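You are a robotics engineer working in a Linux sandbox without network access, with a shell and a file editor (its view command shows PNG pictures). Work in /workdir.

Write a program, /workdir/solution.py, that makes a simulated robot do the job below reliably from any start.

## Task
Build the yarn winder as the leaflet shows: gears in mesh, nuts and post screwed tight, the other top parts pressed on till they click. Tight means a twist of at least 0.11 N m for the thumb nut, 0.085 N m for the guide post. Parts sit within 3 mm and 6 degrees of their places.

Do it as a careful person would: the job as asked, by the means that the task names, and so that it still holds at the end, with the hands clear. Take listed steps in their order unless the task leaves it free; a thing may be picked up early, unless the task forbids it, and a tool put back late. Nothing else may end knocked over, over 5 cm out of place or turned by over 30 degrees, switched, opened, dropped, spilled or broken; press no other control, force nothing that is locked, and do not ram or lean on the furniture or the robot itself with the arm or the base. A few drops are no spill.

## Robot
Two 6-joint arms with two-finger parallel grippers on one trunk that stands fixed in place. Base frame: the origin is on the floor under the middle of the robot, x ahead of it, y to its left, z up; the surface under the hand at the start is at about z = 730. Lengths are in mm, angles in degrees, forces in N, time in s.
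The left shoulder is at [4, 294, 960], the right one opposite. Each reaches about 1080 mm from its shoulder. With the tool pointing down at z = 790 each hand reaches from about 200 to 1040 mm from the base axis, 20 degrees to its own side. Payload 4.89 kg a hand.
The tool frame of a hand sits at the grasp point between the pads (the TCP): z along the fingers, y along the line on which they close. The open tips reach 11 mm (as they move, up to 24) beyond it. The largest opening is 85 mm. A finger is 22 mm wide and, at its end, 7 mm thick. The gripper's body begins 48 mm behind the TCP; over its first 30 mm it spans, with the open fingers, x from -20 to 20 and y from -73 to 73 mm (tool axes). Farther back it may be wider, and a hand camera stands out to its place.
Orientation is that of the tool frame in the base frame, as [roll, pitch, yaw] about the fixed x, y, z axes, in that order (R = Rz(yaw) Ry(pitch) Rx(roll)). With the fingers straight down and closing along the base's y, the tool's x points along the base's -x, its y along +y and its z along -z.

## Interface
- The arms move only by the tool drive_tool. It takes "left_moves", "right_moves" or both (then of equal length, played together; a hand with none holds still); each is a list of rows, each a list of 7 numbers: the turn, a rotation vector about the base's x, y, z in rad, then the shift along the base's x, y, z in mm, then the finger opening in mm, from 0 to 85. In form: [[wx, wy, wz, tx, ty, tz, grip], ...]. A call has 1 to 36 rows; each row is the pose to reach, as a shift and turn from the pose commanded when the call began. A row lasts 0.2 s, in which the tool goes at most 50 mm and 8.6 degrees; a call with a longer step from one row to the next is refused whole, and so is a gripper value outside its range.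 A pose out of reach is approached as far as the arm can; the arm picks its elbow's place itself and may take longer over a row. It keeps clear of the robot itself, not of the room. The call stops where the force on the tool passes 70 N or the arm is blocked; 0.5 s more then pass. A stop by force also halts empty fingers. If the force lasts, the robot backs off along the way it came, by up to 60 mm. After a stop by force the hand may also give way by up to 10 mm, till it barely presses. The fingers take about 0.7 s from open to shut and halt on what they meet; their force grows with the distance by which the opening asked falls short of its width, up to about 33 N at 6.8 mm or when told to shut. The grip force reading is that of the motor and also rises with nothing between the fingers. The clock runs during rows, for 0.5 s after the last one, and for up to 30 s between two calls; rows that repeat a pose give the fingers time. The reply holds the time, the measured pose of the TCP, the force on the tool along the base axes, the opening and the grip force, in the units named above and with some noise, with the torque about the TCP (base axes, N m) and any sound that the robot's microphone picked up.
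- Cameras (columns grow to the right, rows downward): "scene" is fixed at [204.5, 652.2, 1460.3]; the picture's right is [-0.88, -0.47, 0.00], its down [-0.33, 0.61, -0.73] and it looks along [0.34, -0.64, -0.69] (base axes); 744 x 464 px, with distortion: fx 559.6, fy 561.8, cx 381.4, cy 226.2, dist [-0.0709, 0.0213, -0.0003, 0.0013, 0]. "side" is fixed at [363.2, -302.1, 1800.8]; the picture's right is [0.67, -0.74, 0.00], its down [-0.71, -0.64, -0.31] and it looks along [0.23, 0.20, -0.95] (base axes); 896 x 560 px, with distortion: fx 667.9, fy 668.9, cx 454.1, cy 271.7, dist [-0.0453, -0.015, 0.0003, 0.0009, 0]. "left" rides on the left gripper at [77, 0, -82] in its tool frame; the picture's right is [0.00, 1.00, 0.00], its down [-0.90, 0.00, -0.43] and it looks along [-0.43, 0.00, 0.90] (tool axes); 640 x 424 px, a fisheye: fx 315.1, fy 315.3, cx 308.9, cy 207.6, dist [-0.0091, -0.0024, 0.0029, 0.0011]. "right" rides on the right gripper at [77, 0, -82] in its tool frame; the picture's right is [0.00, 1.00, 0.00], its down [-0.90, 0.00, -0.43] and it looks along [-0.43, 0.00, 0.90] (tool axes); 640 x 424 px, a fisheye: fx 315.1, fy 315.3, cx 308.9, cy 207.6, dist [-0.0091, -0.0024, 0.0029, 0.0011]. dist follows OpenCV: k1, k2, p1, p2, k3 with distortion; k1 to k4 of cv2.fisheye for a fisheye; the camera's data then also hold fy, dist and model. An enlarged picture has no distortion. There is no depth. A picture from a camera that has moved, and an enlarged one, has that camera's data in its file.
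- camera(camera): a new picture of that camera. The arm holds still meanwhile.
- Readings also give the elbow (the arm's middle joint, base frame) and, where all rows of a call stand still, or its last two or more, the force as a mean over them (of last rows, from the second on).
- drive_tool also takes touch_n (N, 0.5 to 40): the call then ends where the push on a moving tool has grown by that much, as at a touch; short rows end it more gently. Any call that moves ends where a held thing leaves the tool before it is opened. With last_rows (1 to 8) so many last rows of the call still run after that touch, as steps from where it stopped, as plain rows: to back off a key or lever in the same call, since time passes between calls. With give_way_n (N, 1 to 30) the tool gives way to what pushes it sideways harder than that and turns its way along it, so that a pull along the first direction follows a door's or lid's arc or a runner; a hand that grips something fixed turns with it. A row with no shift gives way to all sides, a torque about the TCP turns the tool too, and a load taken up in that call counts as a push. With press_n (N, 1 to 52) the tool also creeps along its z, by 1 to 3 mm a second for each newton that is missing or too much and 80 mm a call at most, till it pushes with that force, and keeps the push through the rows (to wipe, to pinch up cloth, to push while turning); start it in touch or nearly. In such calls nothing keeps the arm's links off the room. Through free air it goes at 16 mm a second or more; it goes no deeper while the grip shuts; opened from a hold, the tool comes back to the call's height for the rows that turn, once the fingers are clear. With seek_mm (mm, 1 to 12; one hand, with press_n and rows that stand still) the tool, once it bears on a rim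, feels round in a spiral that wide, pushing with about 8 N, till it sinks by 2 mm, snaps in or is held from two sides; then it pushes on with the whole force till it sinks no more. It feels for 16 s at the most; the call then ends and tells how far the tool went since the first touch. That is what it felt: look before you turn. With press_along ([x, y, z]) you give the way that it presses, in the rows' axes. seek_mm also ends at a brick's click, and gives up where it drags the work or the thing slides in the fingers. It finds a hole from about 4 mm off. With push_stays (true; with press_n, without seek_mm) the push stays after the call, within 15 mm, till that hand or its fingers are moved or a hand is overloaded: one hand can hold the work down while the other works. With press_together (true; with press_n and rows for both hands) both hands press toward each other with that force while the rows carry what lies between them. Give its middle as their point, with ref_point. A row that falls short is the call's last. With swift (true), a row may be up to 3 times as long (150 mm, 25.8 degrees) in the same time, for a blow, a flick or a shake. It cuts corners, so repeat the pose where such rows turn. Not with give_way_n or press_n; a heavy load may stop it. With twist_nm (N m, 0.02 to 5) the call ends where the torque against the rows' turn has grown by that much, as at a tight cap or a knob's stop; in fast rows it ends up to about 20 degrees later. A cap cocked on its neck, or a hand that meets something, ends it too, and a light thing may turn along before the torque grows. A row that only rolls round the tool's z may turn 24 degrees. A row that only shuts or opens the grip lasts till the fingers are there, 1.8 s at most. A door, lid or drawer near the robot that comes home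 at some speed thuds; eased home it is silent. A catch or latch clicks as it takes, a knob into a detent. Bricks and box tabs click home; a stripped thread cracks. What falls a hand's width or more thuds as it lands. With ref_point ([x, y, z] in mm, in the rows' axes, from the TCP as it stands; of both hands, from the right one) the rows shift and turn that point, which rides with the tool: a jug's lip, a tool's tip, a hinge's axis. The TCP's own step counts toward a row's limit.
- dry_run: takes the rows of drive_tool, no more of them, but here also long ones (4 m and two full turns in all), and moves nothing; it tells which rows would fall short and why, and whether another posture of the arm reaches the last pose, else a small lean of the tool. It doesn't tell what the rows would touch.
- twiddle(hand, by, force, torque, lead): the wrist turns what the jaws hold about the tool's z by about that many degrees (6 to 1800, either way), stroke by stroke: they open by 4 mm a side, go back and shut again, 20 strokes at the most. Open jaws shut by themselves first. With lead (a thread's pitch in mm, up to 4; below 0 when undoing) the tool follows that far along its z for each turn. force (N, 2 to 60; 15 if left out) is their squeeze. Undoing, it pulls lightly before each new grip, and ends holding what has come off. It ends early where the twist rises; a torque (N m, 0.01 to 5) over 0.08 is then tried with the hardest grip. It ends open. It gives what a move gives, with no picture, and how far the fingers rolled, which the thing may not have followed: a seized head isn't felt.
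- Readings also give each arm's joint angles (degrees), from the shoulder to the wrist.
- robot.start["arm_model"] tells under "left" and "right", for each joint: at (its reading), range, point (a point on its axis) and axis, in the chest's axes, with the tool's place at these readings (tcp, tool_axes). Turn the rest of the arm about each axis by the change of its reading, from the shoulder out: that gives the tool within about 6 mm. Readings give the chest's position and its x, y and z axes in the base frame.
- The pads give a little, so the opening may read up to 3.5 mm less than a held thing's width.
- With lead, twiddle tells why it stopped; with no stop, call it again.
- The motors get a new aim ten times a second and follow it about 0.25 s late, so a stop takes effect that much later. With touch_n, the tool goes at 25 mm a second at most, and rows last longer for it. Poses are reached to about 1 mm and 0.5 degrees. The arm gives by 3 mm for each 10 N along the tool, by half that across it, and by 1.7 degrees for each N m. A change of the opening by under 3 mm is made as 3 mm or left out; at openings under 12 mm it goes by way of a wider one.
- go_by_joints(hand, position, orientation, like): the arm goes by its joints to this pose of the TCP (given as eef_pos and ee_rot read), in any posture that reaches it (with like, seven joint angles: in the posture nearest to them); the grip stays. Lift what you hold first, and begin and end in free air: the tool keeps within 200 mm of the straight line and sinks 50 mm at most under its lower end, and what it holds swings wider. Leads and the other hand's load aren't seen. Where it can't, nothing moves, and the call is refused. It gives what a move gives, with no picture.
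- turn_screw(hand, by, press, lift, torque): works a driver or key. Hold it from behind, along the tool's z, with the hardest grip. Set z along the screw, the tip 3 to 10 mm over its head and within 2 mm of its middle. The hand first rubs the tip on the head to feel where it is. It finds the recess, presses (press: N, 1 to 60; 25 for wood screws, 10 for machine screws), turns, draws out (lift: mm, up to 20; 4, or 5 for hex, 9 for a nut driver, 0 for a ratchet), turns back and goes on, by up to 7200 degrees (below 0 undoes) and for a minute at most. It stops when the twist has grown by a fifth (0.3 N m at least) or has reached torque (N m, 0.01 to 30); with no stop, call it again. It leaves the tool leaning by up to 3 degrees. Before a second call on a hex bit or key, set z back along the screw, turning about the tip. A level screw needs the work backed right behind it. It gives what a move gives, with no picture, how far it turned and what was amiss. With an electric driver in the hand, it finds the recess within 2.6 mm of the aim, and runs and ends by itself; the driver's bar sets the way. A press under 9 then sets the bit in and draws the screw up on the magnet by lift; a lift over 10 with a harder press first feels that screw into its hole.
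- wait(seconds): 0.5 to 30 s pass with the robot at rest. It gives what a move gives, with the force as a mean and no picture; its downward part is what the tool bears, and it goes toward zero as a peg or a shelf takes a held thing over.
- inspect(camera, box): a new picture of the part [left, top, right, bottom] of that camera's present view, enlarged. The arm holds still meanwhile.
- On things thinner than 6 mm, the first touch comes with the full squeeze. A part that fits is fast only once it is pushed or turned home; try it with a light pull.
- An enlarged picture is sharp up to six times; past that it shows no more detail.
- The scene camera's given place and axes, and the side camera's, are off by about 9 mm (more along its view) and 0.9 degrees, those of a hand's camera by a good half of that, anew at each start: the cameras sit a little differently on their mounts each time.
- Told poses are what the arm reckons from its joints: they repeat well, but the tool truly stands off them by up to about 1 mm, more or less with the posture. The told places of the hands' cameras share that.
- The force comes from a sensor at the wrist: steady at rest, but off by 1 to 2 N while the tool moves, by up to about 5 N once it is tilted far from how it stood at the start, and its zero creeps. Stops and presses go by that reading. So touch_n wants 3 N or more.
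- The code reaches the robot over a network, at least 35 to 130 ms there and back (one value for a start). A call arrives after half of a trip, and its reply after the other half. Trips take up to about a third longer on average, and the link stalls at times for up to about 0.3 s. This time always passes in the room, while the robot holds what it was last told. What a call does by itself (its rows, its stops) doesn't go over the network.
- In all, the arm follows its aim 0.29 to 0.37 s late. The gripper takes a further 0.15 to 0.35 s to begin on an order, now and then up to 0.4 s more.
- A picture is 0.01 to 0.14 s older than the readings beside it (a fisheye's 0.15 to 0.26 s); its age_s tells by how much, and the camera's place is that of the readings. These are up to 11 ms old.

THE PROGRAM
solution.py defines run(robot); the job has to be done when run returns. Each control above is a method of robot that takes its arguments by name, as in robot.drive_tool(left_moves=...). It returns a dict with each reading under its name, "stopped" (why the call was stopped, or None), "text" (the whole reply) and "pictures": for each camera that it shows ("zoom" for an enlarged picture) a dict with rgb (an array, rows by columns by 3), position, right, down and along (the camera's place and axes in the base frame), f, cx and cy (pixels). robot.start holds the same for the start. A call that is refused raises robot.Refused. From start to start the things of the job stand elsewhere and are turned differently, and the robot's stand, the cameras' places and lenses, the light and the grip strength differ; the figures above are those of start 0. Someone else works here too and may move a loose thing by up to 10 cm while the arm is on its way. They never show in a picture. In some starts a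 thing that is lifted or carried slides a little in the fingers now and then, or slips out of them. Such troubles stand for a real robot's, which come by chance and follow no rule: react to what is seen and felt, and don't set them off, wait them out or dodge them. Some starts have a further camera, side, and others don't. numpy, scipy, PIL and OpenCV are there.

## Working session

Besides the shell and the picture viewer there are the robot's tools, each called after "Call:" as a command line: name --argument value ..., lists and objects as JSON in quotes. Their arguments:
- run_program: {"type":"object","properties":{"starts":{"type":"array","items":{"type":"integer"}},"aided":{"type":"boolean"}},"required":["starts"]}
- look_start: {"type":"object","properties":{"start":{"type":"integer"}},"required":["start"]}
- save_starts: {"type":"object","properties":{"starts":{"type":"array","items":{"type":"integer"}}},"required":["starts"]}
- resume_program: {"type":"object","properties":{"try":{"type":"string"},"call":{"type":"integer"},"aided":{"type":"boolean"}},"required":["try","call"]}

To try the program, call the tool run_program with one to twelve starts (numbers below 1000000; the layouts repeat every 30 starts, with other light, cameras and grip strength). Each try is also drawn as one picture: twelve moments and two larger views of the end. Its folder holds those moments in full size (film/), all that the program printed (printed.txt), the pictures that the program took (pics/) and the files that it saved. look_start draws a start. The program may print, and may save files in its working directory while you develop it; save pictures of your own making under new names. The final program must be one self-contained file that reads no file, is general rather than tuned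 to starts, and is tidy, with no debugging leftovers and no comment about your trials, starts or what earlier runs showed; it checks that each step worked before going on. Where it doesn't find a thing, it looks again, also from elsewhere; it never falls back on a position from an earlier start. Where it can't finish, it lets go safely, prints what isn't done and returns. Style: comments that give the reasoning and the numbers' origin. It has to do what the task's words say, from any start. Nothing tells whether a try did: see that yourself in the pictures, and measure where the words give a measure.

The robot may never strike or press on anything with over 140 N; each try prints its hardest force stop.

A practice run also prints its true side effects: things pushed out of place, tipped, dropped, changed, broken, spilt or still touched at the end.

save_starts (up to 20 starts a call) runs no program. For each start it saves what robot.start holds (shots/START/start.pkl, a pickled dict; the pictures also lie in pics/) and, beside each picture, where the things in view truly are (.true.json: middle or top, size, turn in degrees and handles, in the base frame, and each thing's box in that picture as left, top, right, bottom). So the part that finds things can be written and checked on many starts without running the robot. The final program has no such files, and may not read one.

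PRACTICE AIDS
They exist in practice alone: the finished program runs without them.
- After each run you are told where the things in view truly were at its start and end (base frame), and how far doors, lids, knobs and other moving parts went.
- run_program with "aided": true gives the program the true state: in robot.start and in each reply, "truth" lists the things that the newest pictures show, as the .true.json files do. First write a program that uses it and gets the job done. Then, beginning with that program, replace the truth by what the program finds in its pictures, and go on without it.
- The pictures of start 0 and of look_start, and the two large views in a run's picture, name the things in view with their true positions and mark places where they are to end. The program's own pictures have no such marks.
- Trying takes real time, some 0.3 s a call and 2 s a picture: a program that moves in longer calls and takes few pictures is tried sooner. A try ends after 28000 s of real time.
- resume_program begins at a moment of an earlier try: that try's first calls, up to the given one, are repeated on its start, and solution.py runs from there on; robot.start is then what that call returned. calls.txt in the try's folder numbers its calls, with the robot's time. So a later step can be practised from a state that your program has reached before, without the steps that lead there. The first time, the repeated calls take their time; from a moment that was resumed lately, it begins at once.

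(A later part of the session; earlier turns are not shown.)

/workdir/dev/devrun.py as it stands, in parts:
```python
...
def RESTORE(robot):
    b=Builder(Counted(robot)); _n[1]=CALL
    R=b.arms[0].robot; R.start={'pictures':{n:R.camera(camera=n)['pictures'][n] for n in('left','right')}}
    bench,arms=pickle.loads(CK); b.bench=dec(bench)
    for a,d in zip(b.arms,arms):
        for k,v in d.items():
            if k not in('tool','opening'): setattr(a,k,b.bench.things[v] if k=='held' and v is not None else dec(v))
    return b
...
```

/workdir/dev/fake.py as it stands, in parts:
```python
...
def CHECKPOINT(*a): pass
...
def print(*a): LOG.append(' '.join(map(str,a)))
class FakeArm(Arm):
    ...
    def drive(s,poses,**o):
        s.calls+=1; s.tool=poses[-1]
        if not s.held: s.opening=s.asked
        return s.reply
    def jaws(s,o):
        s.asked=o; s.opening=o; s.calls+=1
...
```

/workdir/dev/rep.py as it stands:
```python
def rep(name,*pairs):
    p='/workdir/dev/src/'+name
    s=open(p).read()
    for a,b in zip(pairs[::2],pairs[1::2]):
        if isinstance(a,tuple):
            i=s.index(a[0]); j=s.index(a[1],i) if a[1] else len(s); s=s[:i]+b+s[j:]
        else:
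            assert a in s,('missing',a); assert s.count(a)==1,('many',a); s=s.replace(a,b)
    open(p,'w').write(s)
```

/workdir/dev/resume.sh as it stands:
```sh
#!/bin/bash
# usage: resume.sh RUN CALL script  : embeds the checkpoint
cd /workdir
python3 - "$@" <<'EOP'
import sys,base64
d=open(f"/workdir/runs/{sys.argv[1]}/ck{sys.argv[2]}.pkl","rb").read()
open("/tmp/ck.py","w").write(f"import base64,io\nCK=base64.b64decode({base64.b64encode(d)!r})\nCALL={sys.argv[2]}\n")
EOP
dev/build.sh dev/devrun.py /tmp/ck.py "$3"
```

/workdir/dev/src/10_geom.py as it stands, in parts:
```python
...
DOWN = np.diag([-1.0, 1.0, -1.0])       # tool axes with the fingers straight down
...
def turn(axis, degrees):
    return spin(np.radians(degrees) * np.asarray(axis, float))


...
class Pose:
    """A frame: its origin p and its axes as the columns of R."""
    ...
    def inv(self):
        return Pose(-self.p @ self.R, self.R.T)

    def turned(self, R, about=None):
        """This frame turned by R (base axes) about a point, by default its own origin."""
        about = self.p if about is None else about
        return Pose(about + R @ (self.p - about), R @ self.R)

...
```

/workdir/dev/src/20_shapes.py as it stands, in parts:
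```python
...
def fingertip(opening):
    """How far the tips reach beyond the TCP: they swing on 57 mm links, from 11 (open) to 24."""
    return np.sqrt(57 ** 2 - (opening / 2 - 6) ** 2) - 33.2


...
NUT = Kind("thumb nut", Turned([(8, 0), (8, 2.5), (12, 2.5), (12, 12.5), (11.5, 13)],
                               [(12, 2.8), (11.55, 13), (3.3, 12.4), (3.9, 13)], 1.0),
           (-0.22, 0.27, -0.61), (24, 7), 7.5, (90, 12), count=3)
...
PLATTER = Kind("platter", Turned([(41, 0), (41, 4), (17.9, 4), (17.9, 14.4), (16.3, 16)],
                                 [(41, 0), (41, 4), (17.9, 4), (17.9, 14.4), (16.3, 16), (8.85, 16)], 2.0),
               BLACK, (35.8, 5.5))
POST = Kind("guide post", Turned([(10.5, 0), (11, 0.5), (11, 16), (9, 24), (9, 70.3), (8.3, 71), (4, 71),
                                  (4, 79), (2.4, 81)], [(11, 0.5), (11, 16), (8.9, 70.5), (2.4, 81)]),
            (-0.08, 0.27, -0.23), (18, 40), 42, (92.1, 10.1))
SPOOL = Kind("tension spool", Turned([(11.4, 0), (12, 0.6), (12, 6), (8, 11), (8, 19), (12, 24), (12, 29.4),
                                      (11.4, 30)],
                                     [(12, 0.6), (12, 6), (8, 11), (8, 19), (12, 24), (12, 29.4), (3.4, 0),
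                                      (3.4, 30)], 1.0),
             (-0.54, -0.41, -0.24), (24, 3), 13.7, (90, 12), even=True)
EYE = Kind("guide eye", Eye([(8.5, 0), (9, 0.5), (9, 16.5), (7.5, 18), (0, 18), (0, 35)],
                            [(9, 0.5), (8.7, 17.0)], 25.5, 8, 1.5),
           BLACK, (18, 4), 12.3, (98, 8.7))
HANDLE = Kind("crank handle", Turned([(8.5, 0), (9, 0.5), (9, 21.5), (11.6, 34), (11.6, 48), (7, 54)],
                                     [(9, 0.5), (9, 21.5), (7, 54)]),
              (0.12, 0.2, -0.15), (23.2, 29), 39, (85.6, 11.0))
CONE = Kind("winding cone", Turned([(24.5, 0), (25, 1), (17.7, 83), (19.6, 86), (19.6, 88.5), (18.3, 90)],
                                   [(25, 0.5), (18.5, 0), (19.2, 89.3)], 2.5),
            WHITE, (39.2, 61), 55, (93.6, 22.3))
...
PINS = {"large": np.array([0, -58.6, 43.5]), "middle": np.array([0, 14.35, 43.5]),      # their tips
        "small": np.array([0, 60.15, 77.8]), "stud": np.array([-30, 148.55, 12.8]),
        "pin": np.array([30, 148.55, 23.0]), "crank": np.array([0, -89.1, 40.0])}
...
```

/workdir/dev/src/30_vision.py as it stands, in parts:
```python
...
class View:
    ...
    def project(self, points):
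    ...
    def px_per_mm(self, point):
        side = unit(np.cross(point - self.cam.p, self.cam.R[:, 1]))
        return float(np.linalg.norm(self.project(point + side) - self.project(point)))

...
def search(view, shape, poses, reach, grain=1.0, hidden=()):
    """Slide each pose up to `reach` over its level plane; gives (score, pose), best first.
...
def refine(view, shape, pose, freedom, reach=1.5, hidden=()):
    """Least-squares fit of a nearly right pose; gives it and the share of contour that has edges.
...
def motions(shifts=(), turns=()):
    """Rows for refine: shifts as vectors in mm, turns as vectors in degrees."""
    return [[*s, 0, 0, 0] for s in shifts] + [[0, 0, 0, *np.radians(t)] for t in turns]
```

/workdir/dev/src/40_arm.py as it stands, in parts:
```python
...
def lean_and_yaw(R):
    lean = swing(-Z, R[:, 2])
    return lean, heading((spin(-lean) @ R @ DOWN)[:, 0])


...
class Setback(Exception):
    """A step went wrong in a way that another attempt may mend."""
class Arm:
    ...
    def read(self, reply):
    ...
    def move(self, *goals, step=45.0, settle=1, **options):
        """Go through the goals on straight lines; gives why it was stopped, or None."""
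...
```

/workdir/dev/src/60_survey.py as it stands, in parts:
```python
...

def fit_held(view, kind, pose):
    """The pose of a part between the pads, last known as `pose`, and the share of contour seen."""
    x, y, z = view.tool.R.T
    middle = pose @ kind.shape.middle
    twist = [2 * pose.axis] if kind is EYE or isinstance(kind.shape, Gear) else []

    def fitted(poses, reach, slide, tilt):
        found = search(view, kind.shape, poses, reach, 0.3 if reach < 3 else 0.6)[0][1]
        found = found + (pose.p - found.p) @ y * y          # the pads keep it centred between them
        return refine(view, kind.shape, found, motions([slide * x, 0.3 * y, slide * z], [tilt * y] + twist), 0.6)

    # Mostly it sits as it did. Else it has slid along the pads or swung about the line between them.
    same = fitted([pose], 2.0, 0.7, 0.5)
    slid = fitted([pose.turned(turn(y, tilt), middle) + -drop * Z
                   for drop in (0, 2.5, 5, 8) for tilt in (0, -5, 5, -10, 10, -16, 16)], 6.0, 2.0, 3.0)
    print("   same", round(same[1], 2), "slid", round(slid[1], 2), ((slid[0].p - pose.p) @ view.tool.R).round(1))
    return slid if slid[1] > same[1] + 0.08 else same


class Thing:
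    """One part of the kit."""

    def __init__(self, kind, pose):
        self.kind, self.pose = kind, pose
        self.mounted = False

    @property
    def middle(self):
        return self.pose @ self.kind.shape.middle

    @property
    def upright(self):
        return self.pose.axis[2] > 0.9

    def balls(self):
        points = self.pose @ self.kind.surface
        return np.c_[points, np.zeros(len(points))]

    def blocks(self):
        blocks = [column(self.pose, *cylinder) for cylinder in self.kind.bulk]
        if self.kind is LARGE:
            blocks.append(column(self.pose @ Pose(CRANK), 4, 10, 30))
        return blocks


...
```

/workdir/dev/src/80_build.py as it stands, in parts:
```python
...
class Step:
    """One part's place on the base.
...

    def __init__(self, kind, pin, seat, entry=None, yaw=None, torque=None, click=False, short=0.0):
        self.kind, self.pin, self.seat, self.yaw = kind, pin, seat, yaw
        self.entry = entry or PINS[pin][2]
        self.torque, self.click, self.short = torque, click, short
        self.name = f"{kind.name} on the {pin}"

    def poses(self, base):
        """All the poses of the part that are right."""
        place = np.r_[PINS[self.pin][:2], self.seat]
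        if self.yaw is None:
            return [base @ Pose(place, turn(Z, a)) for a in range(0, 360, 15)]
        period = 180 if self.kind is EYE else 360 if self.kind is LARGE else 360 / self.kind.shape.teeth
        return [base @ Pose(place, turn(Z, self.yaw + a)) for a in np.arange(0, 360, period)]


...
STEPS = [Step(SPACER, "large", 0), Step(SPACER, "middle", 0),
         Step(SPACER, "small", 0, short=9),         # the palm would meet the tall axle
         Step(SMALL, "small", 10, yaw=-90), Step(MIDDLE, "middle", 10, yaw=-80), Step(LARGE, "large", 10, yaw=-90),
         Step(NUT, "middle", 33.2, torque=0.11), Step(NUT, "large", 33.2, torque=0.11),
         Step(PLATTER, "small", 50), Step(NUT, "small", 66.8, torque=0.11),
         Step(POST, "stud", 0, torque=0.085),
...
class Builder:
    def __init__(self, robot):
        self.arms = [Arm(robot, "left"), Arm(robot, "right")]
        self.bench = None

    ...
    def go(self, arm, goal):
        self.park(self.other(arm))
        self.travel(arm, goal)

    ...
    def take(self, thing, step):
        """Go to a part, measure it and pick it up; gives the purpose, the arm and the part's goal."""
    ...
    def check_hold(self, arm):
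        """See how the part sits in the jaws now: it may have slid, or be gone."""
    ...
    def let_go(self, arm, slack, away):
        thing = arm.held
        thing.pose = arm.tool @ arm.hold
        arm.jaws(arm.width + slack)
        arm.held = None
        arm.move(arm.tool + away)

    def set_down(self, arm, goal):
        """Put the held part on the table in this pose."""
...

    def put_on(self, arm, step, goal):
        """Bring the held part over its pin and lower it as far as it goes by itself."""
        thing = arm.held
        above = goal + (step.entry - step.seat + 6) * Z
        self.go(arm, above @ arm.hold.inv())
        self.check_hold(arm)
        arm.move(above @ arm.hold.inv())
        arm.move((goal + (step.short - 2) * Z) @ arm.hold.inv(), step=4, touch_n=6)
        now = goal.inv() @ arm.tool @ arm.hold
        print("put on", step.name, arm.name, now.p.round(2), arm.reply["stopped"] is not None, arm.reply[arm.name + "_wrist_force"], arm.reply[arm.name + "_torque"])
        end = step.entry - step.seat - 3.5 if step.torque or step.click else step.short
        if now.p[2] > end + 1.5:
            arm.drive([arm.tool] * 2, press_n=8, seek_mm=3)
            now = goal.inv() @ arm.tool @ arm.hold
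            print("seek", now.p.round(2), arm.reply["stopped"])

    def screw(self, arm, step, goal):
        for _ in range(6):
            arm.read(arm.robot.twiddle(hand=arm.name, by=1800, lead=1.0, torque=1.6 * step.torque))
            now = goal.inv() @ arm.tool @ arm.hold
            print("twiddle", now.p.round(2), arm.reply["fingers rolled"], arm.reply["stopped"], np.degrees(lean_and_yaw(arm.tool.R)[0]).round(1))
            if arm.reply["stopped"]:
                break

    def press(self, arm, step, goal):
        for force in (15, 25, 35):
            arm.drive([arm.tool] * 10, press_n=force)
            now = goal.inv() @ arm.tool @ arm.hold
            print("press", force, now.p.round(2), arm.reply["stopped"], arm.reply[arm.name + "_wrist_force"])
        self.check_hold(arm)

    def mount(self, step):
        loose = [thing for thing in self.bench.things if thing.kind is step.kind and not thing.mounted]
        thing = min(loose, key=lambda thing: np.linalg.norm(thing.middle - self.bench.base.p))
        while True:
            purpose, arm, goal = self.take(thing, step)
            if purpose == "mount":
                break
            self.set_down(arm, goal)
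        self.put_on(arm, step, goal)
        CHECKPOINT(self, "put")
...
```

```bash
cd /workdir
cat > /tmp/p.py <<'EOF'
exec(open('dev/rep.py').read())
rep('60_survey.py',
('def fit_held','class Thing:'),
'''def fit_held(view, kind, pose):
    """The pose of a part between the pads, last known as `pose`, and the share of contour seen."""
    x, y, z = view.tool.R.T
    middle = pose @ kind.shape.middle
    twist = [3 * pose.axis] if kind is EYE or isinstance(kind.shape, Gear) else []

    def fitted(poses, reach, slide, tilt):
        found = search(view, kind.shape, poses, reach, 0.3 if reach < 3 else 0.6)[0][1]
        if kind is EYE:
            rolled = [found @ Pose([0, 0, 0], turn(Z, a)) for a in range(-32, 33, 4)]
            found = search(view, kind.shape, rolled, 1.5, 0.3)[0][1]
        return refine(view, kind.shape, found, motions([slide * x, 0.5 * y, slide * z], [tilt * y] + twist), 0.6)

    # Mostly it sits as it did. Else it has slid along the pads or swung about the line between them.
    same = fitted([pose], 2.0, 0.4, 0.5)
    slid = fitted([pose.turned(turn(y, tilt), middle) + -drop * Z
                   for drop in (0, 2.5, 5, 8) for tilt in (0, -5, 5, -10, 10, -16, 16)], 9.0, 1.5, 3.0)
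    # A shift along the line of sight hardly shows, so it can't be told from a flaw of the model.
    apart = np.linalg.norm(view.project(same[0] @ kind.surface) - view.project(slid[0] @ kind.surface), axis=1)
    apart = apart.max() / view.px_per_mm(middle)
    print("   same", round(same[1], 2), "slid", round(slid[1], 2), ((slid[0].p - pose.p) @ view.tool.R).round(1), round(apart, 1))
    return slid if slid[1] > same[1] + 0.06 and apart > 1.0 else same


''')
rep('80_build.py',
('    def put_on(self',None),
'''    def put_on(self, arm, step, goal):
        """Bring the held part over its pin and lower it as far as it goes under a light push."""
        above = goal + (step.entry - step.seat + 6) * Z
        self.go(arm, above @ arm.hold.inv())
        self.check_hold(arm)
        arm.sounds.clear()
        arm.move(above @ arm.hold.inv())
        arm.move((goal + (step.short - 2) * Z) @ arm.hold.inv(), step=4, touch_n=6)
        for attempt in range(4):
            left = (arm.tool @ arm.hold).p[2] - goal.p[2]
            print("put on", step.name, arm.name, (goal.inv() @ arm.tool @ arm.hold).p.round(2), arm.reply["stopped"] is not None, arm.reply[arm.name + "_wrist_force"])
            if left < step.rest + 1.8:
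                return
            if isinstance(step.kind.shape, Gear) and left < 12:
                # It stands tooth on tooth: rocked by a third of a tooth each way, it drops in.
                angles = 120 / step.kind.shape.teeth * np.sin(np.linspace(0, 2 * np.pi, 25))
                arm.drive([arm.tool.turned(turn(Z, a), goal.p) for a in angles], press_n=5, press_along=[0, 0, -1])
            else:
                arm.drive([arm.tool] * 2, press_n=8, press_along=[0, 0, -1], seek_mm=3 + attempt)
        raise Setback(f"the {step.kind.name} doesn't go onto its pin")

    def screw(self, arm, step, goal):
        """Turn the held part down till it is tight; the hand ends open."""
        for _ in range(6):
            # 1.6 times the twist asked for, as the sensor is noisy; the pitch of M6 is 1 mm.
            arm.read(arm.robot.twiddle(hand=arm.name, by=1800, lead=1.0, torque=1.6 * step.torque))
            arm.asked = arm.opening
            print("twiddle", (goal.inv() @ arm.tool @ arm.hold).p.round(2), arm.reply["fingers rolled"], arm.reply["stopped"], np.degrees(lean_and_yaw(arm.tool.R)[0]).round(1))
            if arm.reply["stopped"]:
                break
            arm.move(Pose([*goal.p[:2], arm.tool.p[2]], turn(Z, lean_and_yaw(arm.tool.R)[1]) @ DOWN))

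    def press(self, arm, step, goal):
        for force in (8, 11, 14, 17, 20):
            if arm.sounds:
                break
            arm.drive([arm.tool] * 8, press_n=force)
            print("press", force, (goal.inv() @ arm.tool @ arm.hold).p.round(2), arm.reply["stopped"], arm.reply[arm.name + "_wrist_force"])

    def push(self, arm, step, goal):
        kind = step.kind
        arm.jaws(0 if kind is EYE else max(0, 2 * kind.shape.radii[-1] - 14))
        top = goal @ ((kind.height + fingertip(arm.asked)) * Z)
        arm.move(Pose(top + 14 * Z, arm.tool.R))
        arm.move(Pose(top - 2 * Z, arm.tool.R), step=3, touch_n=5)
        print("push touch", (arm.tool.p - top).round(2))
        for force in (20, 25, 30, 35, 40):
            arm.drive([arm.tool] * 8, press_n=force)
            print("push", force, (arm.tool.p - top).round(2), arm.reply["stopped"], arm.reply[arm.name + "_wrist_force"])
            if arm.sounds:
                break
        arm.move(arm.tool + 25 * Z)

    def mount(self, step):
        loose = [thing for thing in self.bench.things if thing.kind is step.kind and not thing.mounted]
        thing = min(loose, key=lambda thing: np.linalg.norm(thing.middle - self.bench.base.p))
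        while True:
            purpose, arm, goal = self.take(thing, step)
            if purpose == "mount":
                break
            self.set_down(arm, goal)
        self.put_on(arm, step, goal)
        CHECKPOINT(self, "put")
        self.finish(arm, step, goal)

    def finish(self, arm, step, goal):
        thing = arm.held
        if step.torque:
            self.screw(arm, step, goal)
        if step.click:
            self.press(arm, step, goal)
        top = goal.p[2] + max(step.kind.height, step.entry - step.seat)
        self.let_go(arm, 10, (top + 24 + 16 - arm.tool.p[2]) * Z)
        thing.pose, thing.mounted = goal, True
        if step.click and not arm.sounds:
            self.push(arm, step, goal)
''',
('    def __init__(self, kind, pin, seat','    def poses'),
'''    def __init__(self, kind, pin, seat, entry=None, rest=0.0, yaw=None, torque=None, click=False, short=0.0):
        self.kind, self.pin, self.seat, self.yaw = kind, pin, seat, yaw
        self.entry, self.rest = entry or PINS[pin][2], rest + short
        self.torque, self.click, self.short = torque, click, short
        self.name = f"{kind.name} on the {pin}"

''',
('         Step(NUT, "middle"','\n\n# Where'),
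'''         Step(NUT, "middle", 33.3, rest=6, torque=0.11), Step(NUT, "large", 33.3, rest=6, torque=0.11),
         Step(PLATTER, "small", 50, rest=2, click=True), Step(NUT, "small", 67.5, rest=6, torque=0.11),
         Step(POST, "stud", 0, rest=4, torque=0.085),
         Step(SPOOL, "pin", 0, rest=3, click=True), Step(EYE, "stud", 71, 81, rest=3, yaw=90, click=True),
         Step(CONE, "small", 54, 80, rest=3, click=True), Step(HANDLE, "crank", 20, rest=3, click=True)]''')
EOF
python3 /tmp/p.py
cat > /tmp/e.py <<'EOF'
def run(robot):
    b=RESTORE(robot); a=b.arms[0]; st=STEPS[8]
    b.finish(a,st,st.poses(a.base)[0]); CHECKPOINT(b,"platter")
    for step in STEPS[9:]:
        for i in range(3):
            try: b.mount(step); break
            except Setback as e: print("SETBACK",e)
        CHECKPOINT(b,step.name)
EOF
dev/resume.sh 014_start0 223 /tmp/e.py
```

```text
(no output)
```

Call:
resume_program --try "014_start0" --call 223 --aided true

```text
start 0: the program ran to its end; ended at 1381 s after 259 calls; force stops 0; side effects: none; picture: runs/015_start0/film.png
truly, at the start (base frame, mm): gear spacer middle [609.0, -443.0, 735.0], turned 133.0 degrees; gear spacer middle [812.0, -411.0, 735.0], turned 45.0 degrees; gear spacer middle [550.0, -279.0, 735.0], turned 164.0 degrees; large gear middle [659.0, -246.0, 745.0], turned 26.0 degrees; middle gear middle [447.0, -79.0, 741.0], turned 4.0 degrees; small gear middle [765.0, -67.0, 755.0], turned -28.0 degrees; thumb nut middle [501.0, -12.0, 736.0], turned -32.0 degrees; thumb nut middle [583.0, 300.0, 736.0], turned -140.0 degrees; thumb nut middle [618.0, 397.0, 736.0], turned -115.0 degrees; crank handle middle [497.0, -189.0, 741.0], turned -105.0 degrees; yarn platter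 middle [606.0, 193.0, 738.0], turned 49.0 degrees; winding cone middle [450.0, 225.0, 752.0], turned -55.0 degrees; tension spool middle [920.0, -283.0, 741.0], turned -139.0 degrees; guide post middle [748.0, 134.0, 740.0], turned 129.0 degrees; guide eye middle [817.0, 295.0, 738.0], turned -145.0 degrees; yarn winder leaflet middle [917.0, -32.0, 863.0], turned -90.0 degrees
truly, at the end (base frame, mm): gear spacer middle [620.0, 14.0, 755.0], turned 54.0 degrees; large gear middle [620.0, -105.0, 775.0], turned -82.0 degrees; middle gear middle [620.0, -32.0, 771.0], turned 68.0 degrees; small gear middle [620.0, 14.0, 785.0], turned -15.0 degrees; thumb nut middle [620.0, -32.0, 790.0], turned 5.0 degrees; thumb nut middle [620.0, -105.0, 790.0], turned 163.0 degrees; thumb nut middle [620.0, 14.0, 824.0], turned -77.0 degrees; crank handle middle [624.0, -135.0, 797.0], turned 31.0 degrees; yarn platter middle [620.0, 14.0, 808.0], turned 3.0 degrees; winding cone middle [620.0, 14.0, 850.0], turned -92.0 degrees; tension spool middle [655.0, 102.0, 765.0], turned -77.0 degrees; guide post middle [590.0, 102.0, 791.0], turned -44.0 degrees; guide eye middle [455.0, 74.0, 738.0], turned 91.0 degrees; yarn winder leaflet middle [917.0, -32.0, 863.0], turned -90.0 degrees; braiding bobbin middle [555.0, 467.0, 748.0], turned -90.0 degrees; braiding bobbin middle [555.0, 533.0, 748.0], turned -90.0 degrees
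t left (345, 0, 0, False) 53.2 [620.  14. 804.]
locate winding cone [454.7 193.3 775. ] 0.58 0.43
plan mount left (345, 0, 0, False) 53.2 [620.  14. 804.]
grip 38.0 39.2 32.3 [-0.5 -0.6 -0.1] [1.6, -0.9, -1.0]
   same 0.64 slid 0.65 [ 0.4  0.8 -0.4] 0.4
hold winding cone 0.64 [ 0.32  0.85 -0.11] [-0.  -0.1 -0. ] 38.0
   same 0.71 slid 0.71 [ 0.3  0.6 -0.1] 0.1
hold winding cone 0.71 [ 0.25  0.58 -0.1 ] [ 0.   0.3 -0. ] 38.0
put on winding cone on the small left [ 0.21 -0.28  2.99] True [1.4, 0.0, -0.2]
== checkpoint put call 436 cpu 26
press 8 [ 0.55 -0.39  2.79] None [0.4, 0.8, 7.3]
press 11 [ 0.63 -0.4   2.59] None [-0.9, 1.2, 11.5]
press 14 [ 0.65 -0.5   2.59] None [-0.9, 1.5, 13.4]
press 17 [ 0.63 -0.47  2.29] None [-0.9, 0.9, 15.9]
   [ 441 heard snap ]
press 20 [ 0.53 -0.43  1.49] None [-2.5, 2.6, 18.2]
== checkpoint winding cone on the small call 443 cpu 26
locate crank handle [ 496.9 -188.7  741.9] 0.71 0.59
plan stand right (180, 58, 0, False) 37.2 [ 455. -126.  731.]
locate crank handle [ 497.3 -188.4  741.9] 0.74 0.58
plan stand right (180, 58, 0, False) 37.2 [ 455. -126.  731.]
grip 22.8 23.2 31.8 [-0.2 -0.6 -0.1] [-0.8, 0.1, -0.8]
   same 0.7 slid 0.71 [-0.3 -0.  -0.1] 0.1
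hold crank handle 0.7 [-0.11 -0.03 -0.15] [-0.  -0.2  0. ] 22.8
   same 0.7 slid 0.7 [-0.1 -0.   0. ] 0.0
hold crank handle 0.7 [-0.04 -0.02 -0.02] [-0. -0. -0.] 22.8
set down [ 0.8 -0.2 -0.4] True [-0.2, -0.4, 1.1]
locate crank handle [ 456.  -126.5  757.9] 0.7 0.53
plan mount right (15, 0, 0, False) 37.2 [ 620. -135.  771.]
locate crank handle [ 456.1 -126.3  757.9] 0.65 0.46
plan mount right (15, 0, 0, False) 37.2 [ 620. -135.  771.]
grip 22.8 23.2 32.3 [ 0.4 -0.2  1. ] [0.0, 0.2, 0.4]
   same 0.57 slid 0.58 [0.2 0.2 0.2] 0.0
hold crank handle 0.57 [0.29 0.16 0.04] [-0.  -0.1 -0. ] 22.8
   same 0.54 slid 0.56 [ 0.2  0.2 -0.3] 0.1
hold crank handle 0.54 [ 0.09  0.17 -0.05] [0.  0.1 0. ] 22.8
put on crank handle on the crank right [ 0.45 -0.54 19.16] True [0.4, 0.3, 1.1]
put on crank handle on the crank right [ 2.86  0.21 18.76] False [-0.8, -0.8, 8.8]
put on crank handle on the crank right [ 2.45  0.82 18.56] False [0.5, 0.4, 8.3]
put on crank handle on the crank right [ 0.25 -3.34  0.56] True [0.1, 0.3, 2.7]
== checkpoint put call 477 cpu 30
press 8 [ 0.55 -4.08  0.26] None [-0.1, -0.6, 7.8]
press 11 [ 0.57 -4.18 -0.24] None [-0.3, 0.3, 10.6]
   [ 480 heard snap ]
press 14 [ 0.67 -4.56 -1.24] None [-0.1, -2.7, 13.7]
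== checkpoint crank handle on the crank call 482 cpu 30
```

```bash
cd /workdir; cat runs/015_start0/printed.txt | cut -c1-200 | head -n -40
```

```text
press 8 [ 0.4  -0.91  6.17] None [-0.1, 1.9, 8.1]
press 11 [ 0.6  -1.02  5.97] None [-0.5, 2.1, 10.6]
press 14 [ 0.7  -1.12  5.87] None [-1.6, 2.9, 14.7]
press 17 [ 0.67 -1.22  5.77] None [-1.5, 4.1, 16.7]
press 20 [ 0.66 -1.32  5.57] None [-1.6, 4.3, 18.9]
push touch [ 0.29 -0.82  2.34]
   [ 236 heard snap ]
push 20 [ 0.19 -0.92  0.64] None [-3.7, 3.8, 20.6]
== checkpoint platter call 237 cpu 1
locate thumb nut [618.1 397.6 736.5] 0.41 0.61
plan mount left (300, 0, 0, False) 38 [620.  14. 817.]
locate thumb nut [618.5 397.6 736.4] 0.44 0.57
plan mount left (300, 0, 0, False) 38 [620.  14. 817.]
grip 23.9 24 32.7 [-0.1 -0.2  0. ] [0.6, -0.3, -0.7]
   same 0.7 slid 0.71 [-0.5  0.8  0.5] 0.1
hold thumb nut 0.7 [-0.26  0.79  0.16] [0. 0. 0.] 23.9
   same 0.71 slid 0.57 [-2.4  0.9  2.3] 0.8
hold thumb nut 0.71 [-0.19  0.84  0.14] [-0. -0.  0.] 23.9
put on thumb nut on the small left [-0.06 -0.37  5.36] True [0.3, -0.1, -0.7]
== checkpoint put call 251 cpu 2
twiddle [-0.66 -0.28  4.17] 1050.0 None [-0.1  1.   0. ]
twiddle [-0.34 -0.12  2.66] 900.0 None [-0.1 -0.1  0. ]
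twiddle [ 0.23 -0.56  2.76] 208.0 the twist at the wrist rose to the torque asked for [ 0.2 -0.3  0. ]
== checkpoint thumb nut on the small call 258 cpu 2
locate guide post [749.  134.6 740. ] 0.72 0.57
plan stand left (180, 58, 0, False) 32.0 [455.  34. 730.]
locate guide post [748.2 135.8 739.9] 0.65 0.61
plan stand left (180, 58, 0, False) 32.0 [455.  34. 730.]
grip 18.1 18.0 24.1 [ 0.4  0.4 -0.2] [0.3, -0.2, -1.7]
   same 0.38 slid 0.39 [-0.6  1.   1.2] 0.8
hold guide post 0.38 [-0.56  1.2   0.47] [-0.  -0.1  0. ] 18.1
   same 0.41 slid 0.5 [-0.8  1.1  1.3] 0.4
hold guide post 0.41 [0.08 1.01 0.38] [0.  0.2 0. ] 18.1
set down [-0.1  0.3  0.4] True [1.2, 0.2, 3.1]
locate guide post [454.4  34.2 770.4] 0.49 0.56
plan mount left (330, 0, 0, False) 32 [590. 103. 750.]
locate guide post [454.1  34.2 770.4] 0.57 0.54
plan mount left (330, 0, 0, False) 32 [590. 103. 750.]
grip 18.1 18 28.3 [-0.1 -0.3  0.2] [1.4, 0.0, -1.1]
   same 0.63 slid 0.64 [-0.1  0.9  0.1] 0.1
hold guide post 0.63 [ 0.02  0.86 -0.07] [-0.  -0.1  0. ] 18.1
   same 0.57 slid 0.58 [ 0.3  0.7 -0.1] 0.0
hold guide post 0.57 [ 0.31  0.71 -0.06] [ 0.  0. -0.] 18.1
put on guide post on the stud left [-0.39  0.16  3.37] True [0.8, 0.5, 0.6]
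== checkpoint put call 288 cpu 6
twiddle [-0.2  -0.71  1.17] 1050.0 None [-0.4  0.8  0. ]
twiddle [-0.3  -0.02  1.27] 19.0 the twist at the wrist rose to the torque asked for [ 0.2 -0.1  0. ]
== checkpoint guide post on the stud call 293 cpu 6
locate tension spool [ 919.4 -282.5  742.9] 0.68 0.43
plan shift right (0, -118, 5, True) 44.0 [ 491. -340.  743.]
locate tension spool [ 919.2 -282.7  743. ] 0.6 0.37
plan shift right (0, -118, 5, True) 44.0 [ 491. -340.  743.]
grip 30.0 30.0 27.6 [ 0.7 -0.1  0.1] [0.3, 0.0, 0.9]
   same 0.5 slid 0.37 [-7.1  0.1  9.1] 1.9
hold tension spool 0.5 [ 0.62 -0.08 -0.3 ] [ 0.  0. -0.] 30.0
   same 0.34 slid 0.41 [-3.  -0.   6.8] 2.0
hold tension spool 0.41 [-2.99 -0.    6.75] [ 0.  0. -0.] 30.0
set down [-0.1  0.  -3. ] True [-0.2, 0.4, -0.3]
locate tension spool [ 490.7 -324.4  742.9] 0.49 0.4
plan stand right (180, 58, 0, False) 38.0 [ 496. -326.  731.]
locate tension spool [ 491.2 -323.3  742.8] 0.58 0.6
plan stand right (180, 58, 0, False) 38.0 [ 496. -326.  731.]
grip 23.6 24.0 26.6 [ 0.2 -0.1 -0.6] [-0.7, 0.3, -0.9]
   same 0.53 slid 0.6 [-4.1 -0.2  5. ] 1.8
hold tension spool 0.6 [-4.08 -0.18  4.99] [-0.  -0.9 -0. ] 23.6
   same 0.61 slid 0.55 [ 4.2 -0.  10. ] 9.0
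hold tension spool 0.61 [-0.01 -0.16 -0.  ] [0. 0. 0.] 23.6
set down [-0.2 -0.6 -2.9] False [-0.8, -0.2, -0.1]
plan mount right (15, 0, 0, False) 38 [650. 103. 751.]
locate tension spool [ 495.7 -326.1  745.9] 0.68 0.67
plan mount right (15, 0, 0, False) 38 [650. 103. 751.]
grip 22.8 24 31.6 [-0.1 -0.3 -0.8] [0.0, 0.0, 0.6]
   same 0.75 slid 0.77 [-0.1  0.   0.2] 0.0
hold tension spool 0.75 [-0.01  0.01  0.12] [-0.  -0.1  0. ] 22.8
   same 0.8 slid 0.81 [-0.1 -0.   0.1] 0.0
hold tension spool 0.8 [-0.05 -0.03  0.03] [-0.  -0.1 -0. ] 22.8
put on tension spool on the pin right [ 0.22  0.43 20.26] True [-0.3, 0.1, 1.6]
put on tension spool on the pin right [ 4.62 -0.99  1.66] True [-0.3, 0.0, 0.9]
== checkpoint put call 340 cpu 13
press 8 [ 4.72 -1.02  1.46] None [-2.2, -1.5, 8.6]
press 11 [ 4.69 -1.11  1.46] None [-2.7, -1.8, 10.5]
press 14 [ 4.7  -1.16  1.36] None [-3.7, -2.6, 14.5]
   [ 344 heard snap ]
press 17 [ 4.27 -1.06  0.56] None [-3.7, -3.6, 16.8]
== checkpoint tension spool on the pin call 346 cpu 13
locate guide eye [817.5 295.2 738.6] 0.35 0.46
plan stand left (180, 58, 0, False) 32.0 [455.  74. 730.]
locate guide eye [813.4 296.6 738.7] 0.33 0.5
plan stand left (180, 58, 0, False) 32.0 [455.  74. 730.]
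grip 19.2 18.0 30.8 [-0.  -0.3 -0.3] [-1.3, -1.1, -3.6]
   same 0.51 slid 0.46 [-11.1   0.5  15.8] 3.1
hold guide eye 0.51 [0.02 0.52 0.02] [-9.3  0.1  5.9] 19.2
SETBACK the hand was stopped on its way: stopped in row 6 (left hand): the held thing left the tool; the commanded pose is now the measured one
locate guide eye [820.7 310.1 747.5] 0.04 0.02
SETBACK the guide eye wasn't where it had been
locate guide eye [708.5 286.9 738.6] 0.39 0.45
plan shift left (0, -90, 0, False) 32.0 [443.  86. 741.]
locate guide eye [707.7 286.7 738.6] 0.42 0.47
plan shift left (0, -90, 0, False) 32.0 [443.  87. 741.]
grip 17.7 18.0 26.4 [-0.3  0.2 -0.8] [0.6, 0.3, 0.3]
   same 0.46 slid 0.46 [-0.5  0.9 -2.8] 10.1
hold guide eye 0.46 [ 0.03  1.16 -0.  ] [-33.6   0.   -0.1] 17.7
   same 0.52 slid 0.59 [-2.4  1.4  2. ] 1.0
hold guide eye 0.59 [-2.38  1.39  2.03] [-0.2  0.3 -0. ] 17.7
set down [0.8 0.1 3.7] True [2.6, 1.5, 2.4]
locate guide eye [454.4  75.4 738.7] 0.42 0.5
plan stand right (180, 58, 0, False) 32.0 [455.  34. 731.]
locate guide eye [457.2  73.2 739.6] 0.38 0.53
plan shift left (0, -104, 0, False) 32.0 [446.   9. 742.]
locate guide eye [454.3  75.9 738.6] 0.42 0.5
plan stand right (180, 58, 0, False) 32.0 [455.  34. 731.]
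locate guide eye [456.8  74.6 739.6] 0.39 0.51
plan shift left (0, -104, 0, False) 32.0 [441.  44. 742.]
locate guide eye [454.5  75.9 738.6] 0.43 0.51
SETBACK the guide eye isn't seen the same way twice
== checkpoint guide eye on the stud call 402 cpu 22
locate winding cone [449.7 226.2 752.3] 0.65 0.55
plan stand right (180, 58, 0, False) 56.69483016445271 [454. 194. 731.]
locate winding cone [450.6 224.9 753.1] 0.66 0.52
plan stand right (180, 58, 0, False) 56.69483016445271 [454. 194. 731.]
grip 42.4 42.69483016445271 31.7 [0.4 0.  0.6] [1.1, -0.1, 1.1]
   same 0.44 slid 0.59 [ 0.6 -0.   0.3] 1.6
hold winding cone 0.59 [ 0.6  -0.02  0.34] [ 0.   0.7 -0. ] 42.4
   same 0.56 slid 0.57 [-0.2 -0.   0.3] 0.1
hold winding cone 0.56 [-0.11 -0.04  0.16] [-0. -0. -0.] 42.4
set down [ 0.3 -0.6  0.9] True [0.7, -0.1, 2.2]
locate winding cone [455.7 193.4 775. ] 0.42 0.47
plan mount left (345, 0, 0, False) 53.2 [620.  14. 804.]
locate winding cone [454.7 193.3 775. ] 0.58 0.43
plan mount left (345, 0, 0, False) 53.2 [620.  14. 804.]
grip 38.0 39.2 32.3 [-0.5 -0.6 -0.1] [1.6, -0.9, -1.0]
   same 0.64 slid 0.65 [ 0.4  0.8 -0.4] 0.4
hold winding cone 0.64 [ 0.32  0.85 -0.11] [-0.  -0.1 -0. ] 38.0
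```

```bash
cd /workdir && wc -l dev/src/* && ls runs | tail
```

```text
  101 dev/src/10_geom.py
  203 dev/src/20_shapes.py
  163 dev/src/30_vision.py
  171 dev/src/40_arm.py
   92 dev/src/50_calib.py
  253 dev/src/60_survey.py
  172 dev/src/70_plan.py
  370 dev/src/80_build.py
 1525 total
007_start8
007_start9
008_start0
009_start0
010_start0
011_start0
012_start0
013_start0
014_start0
015_start0
```

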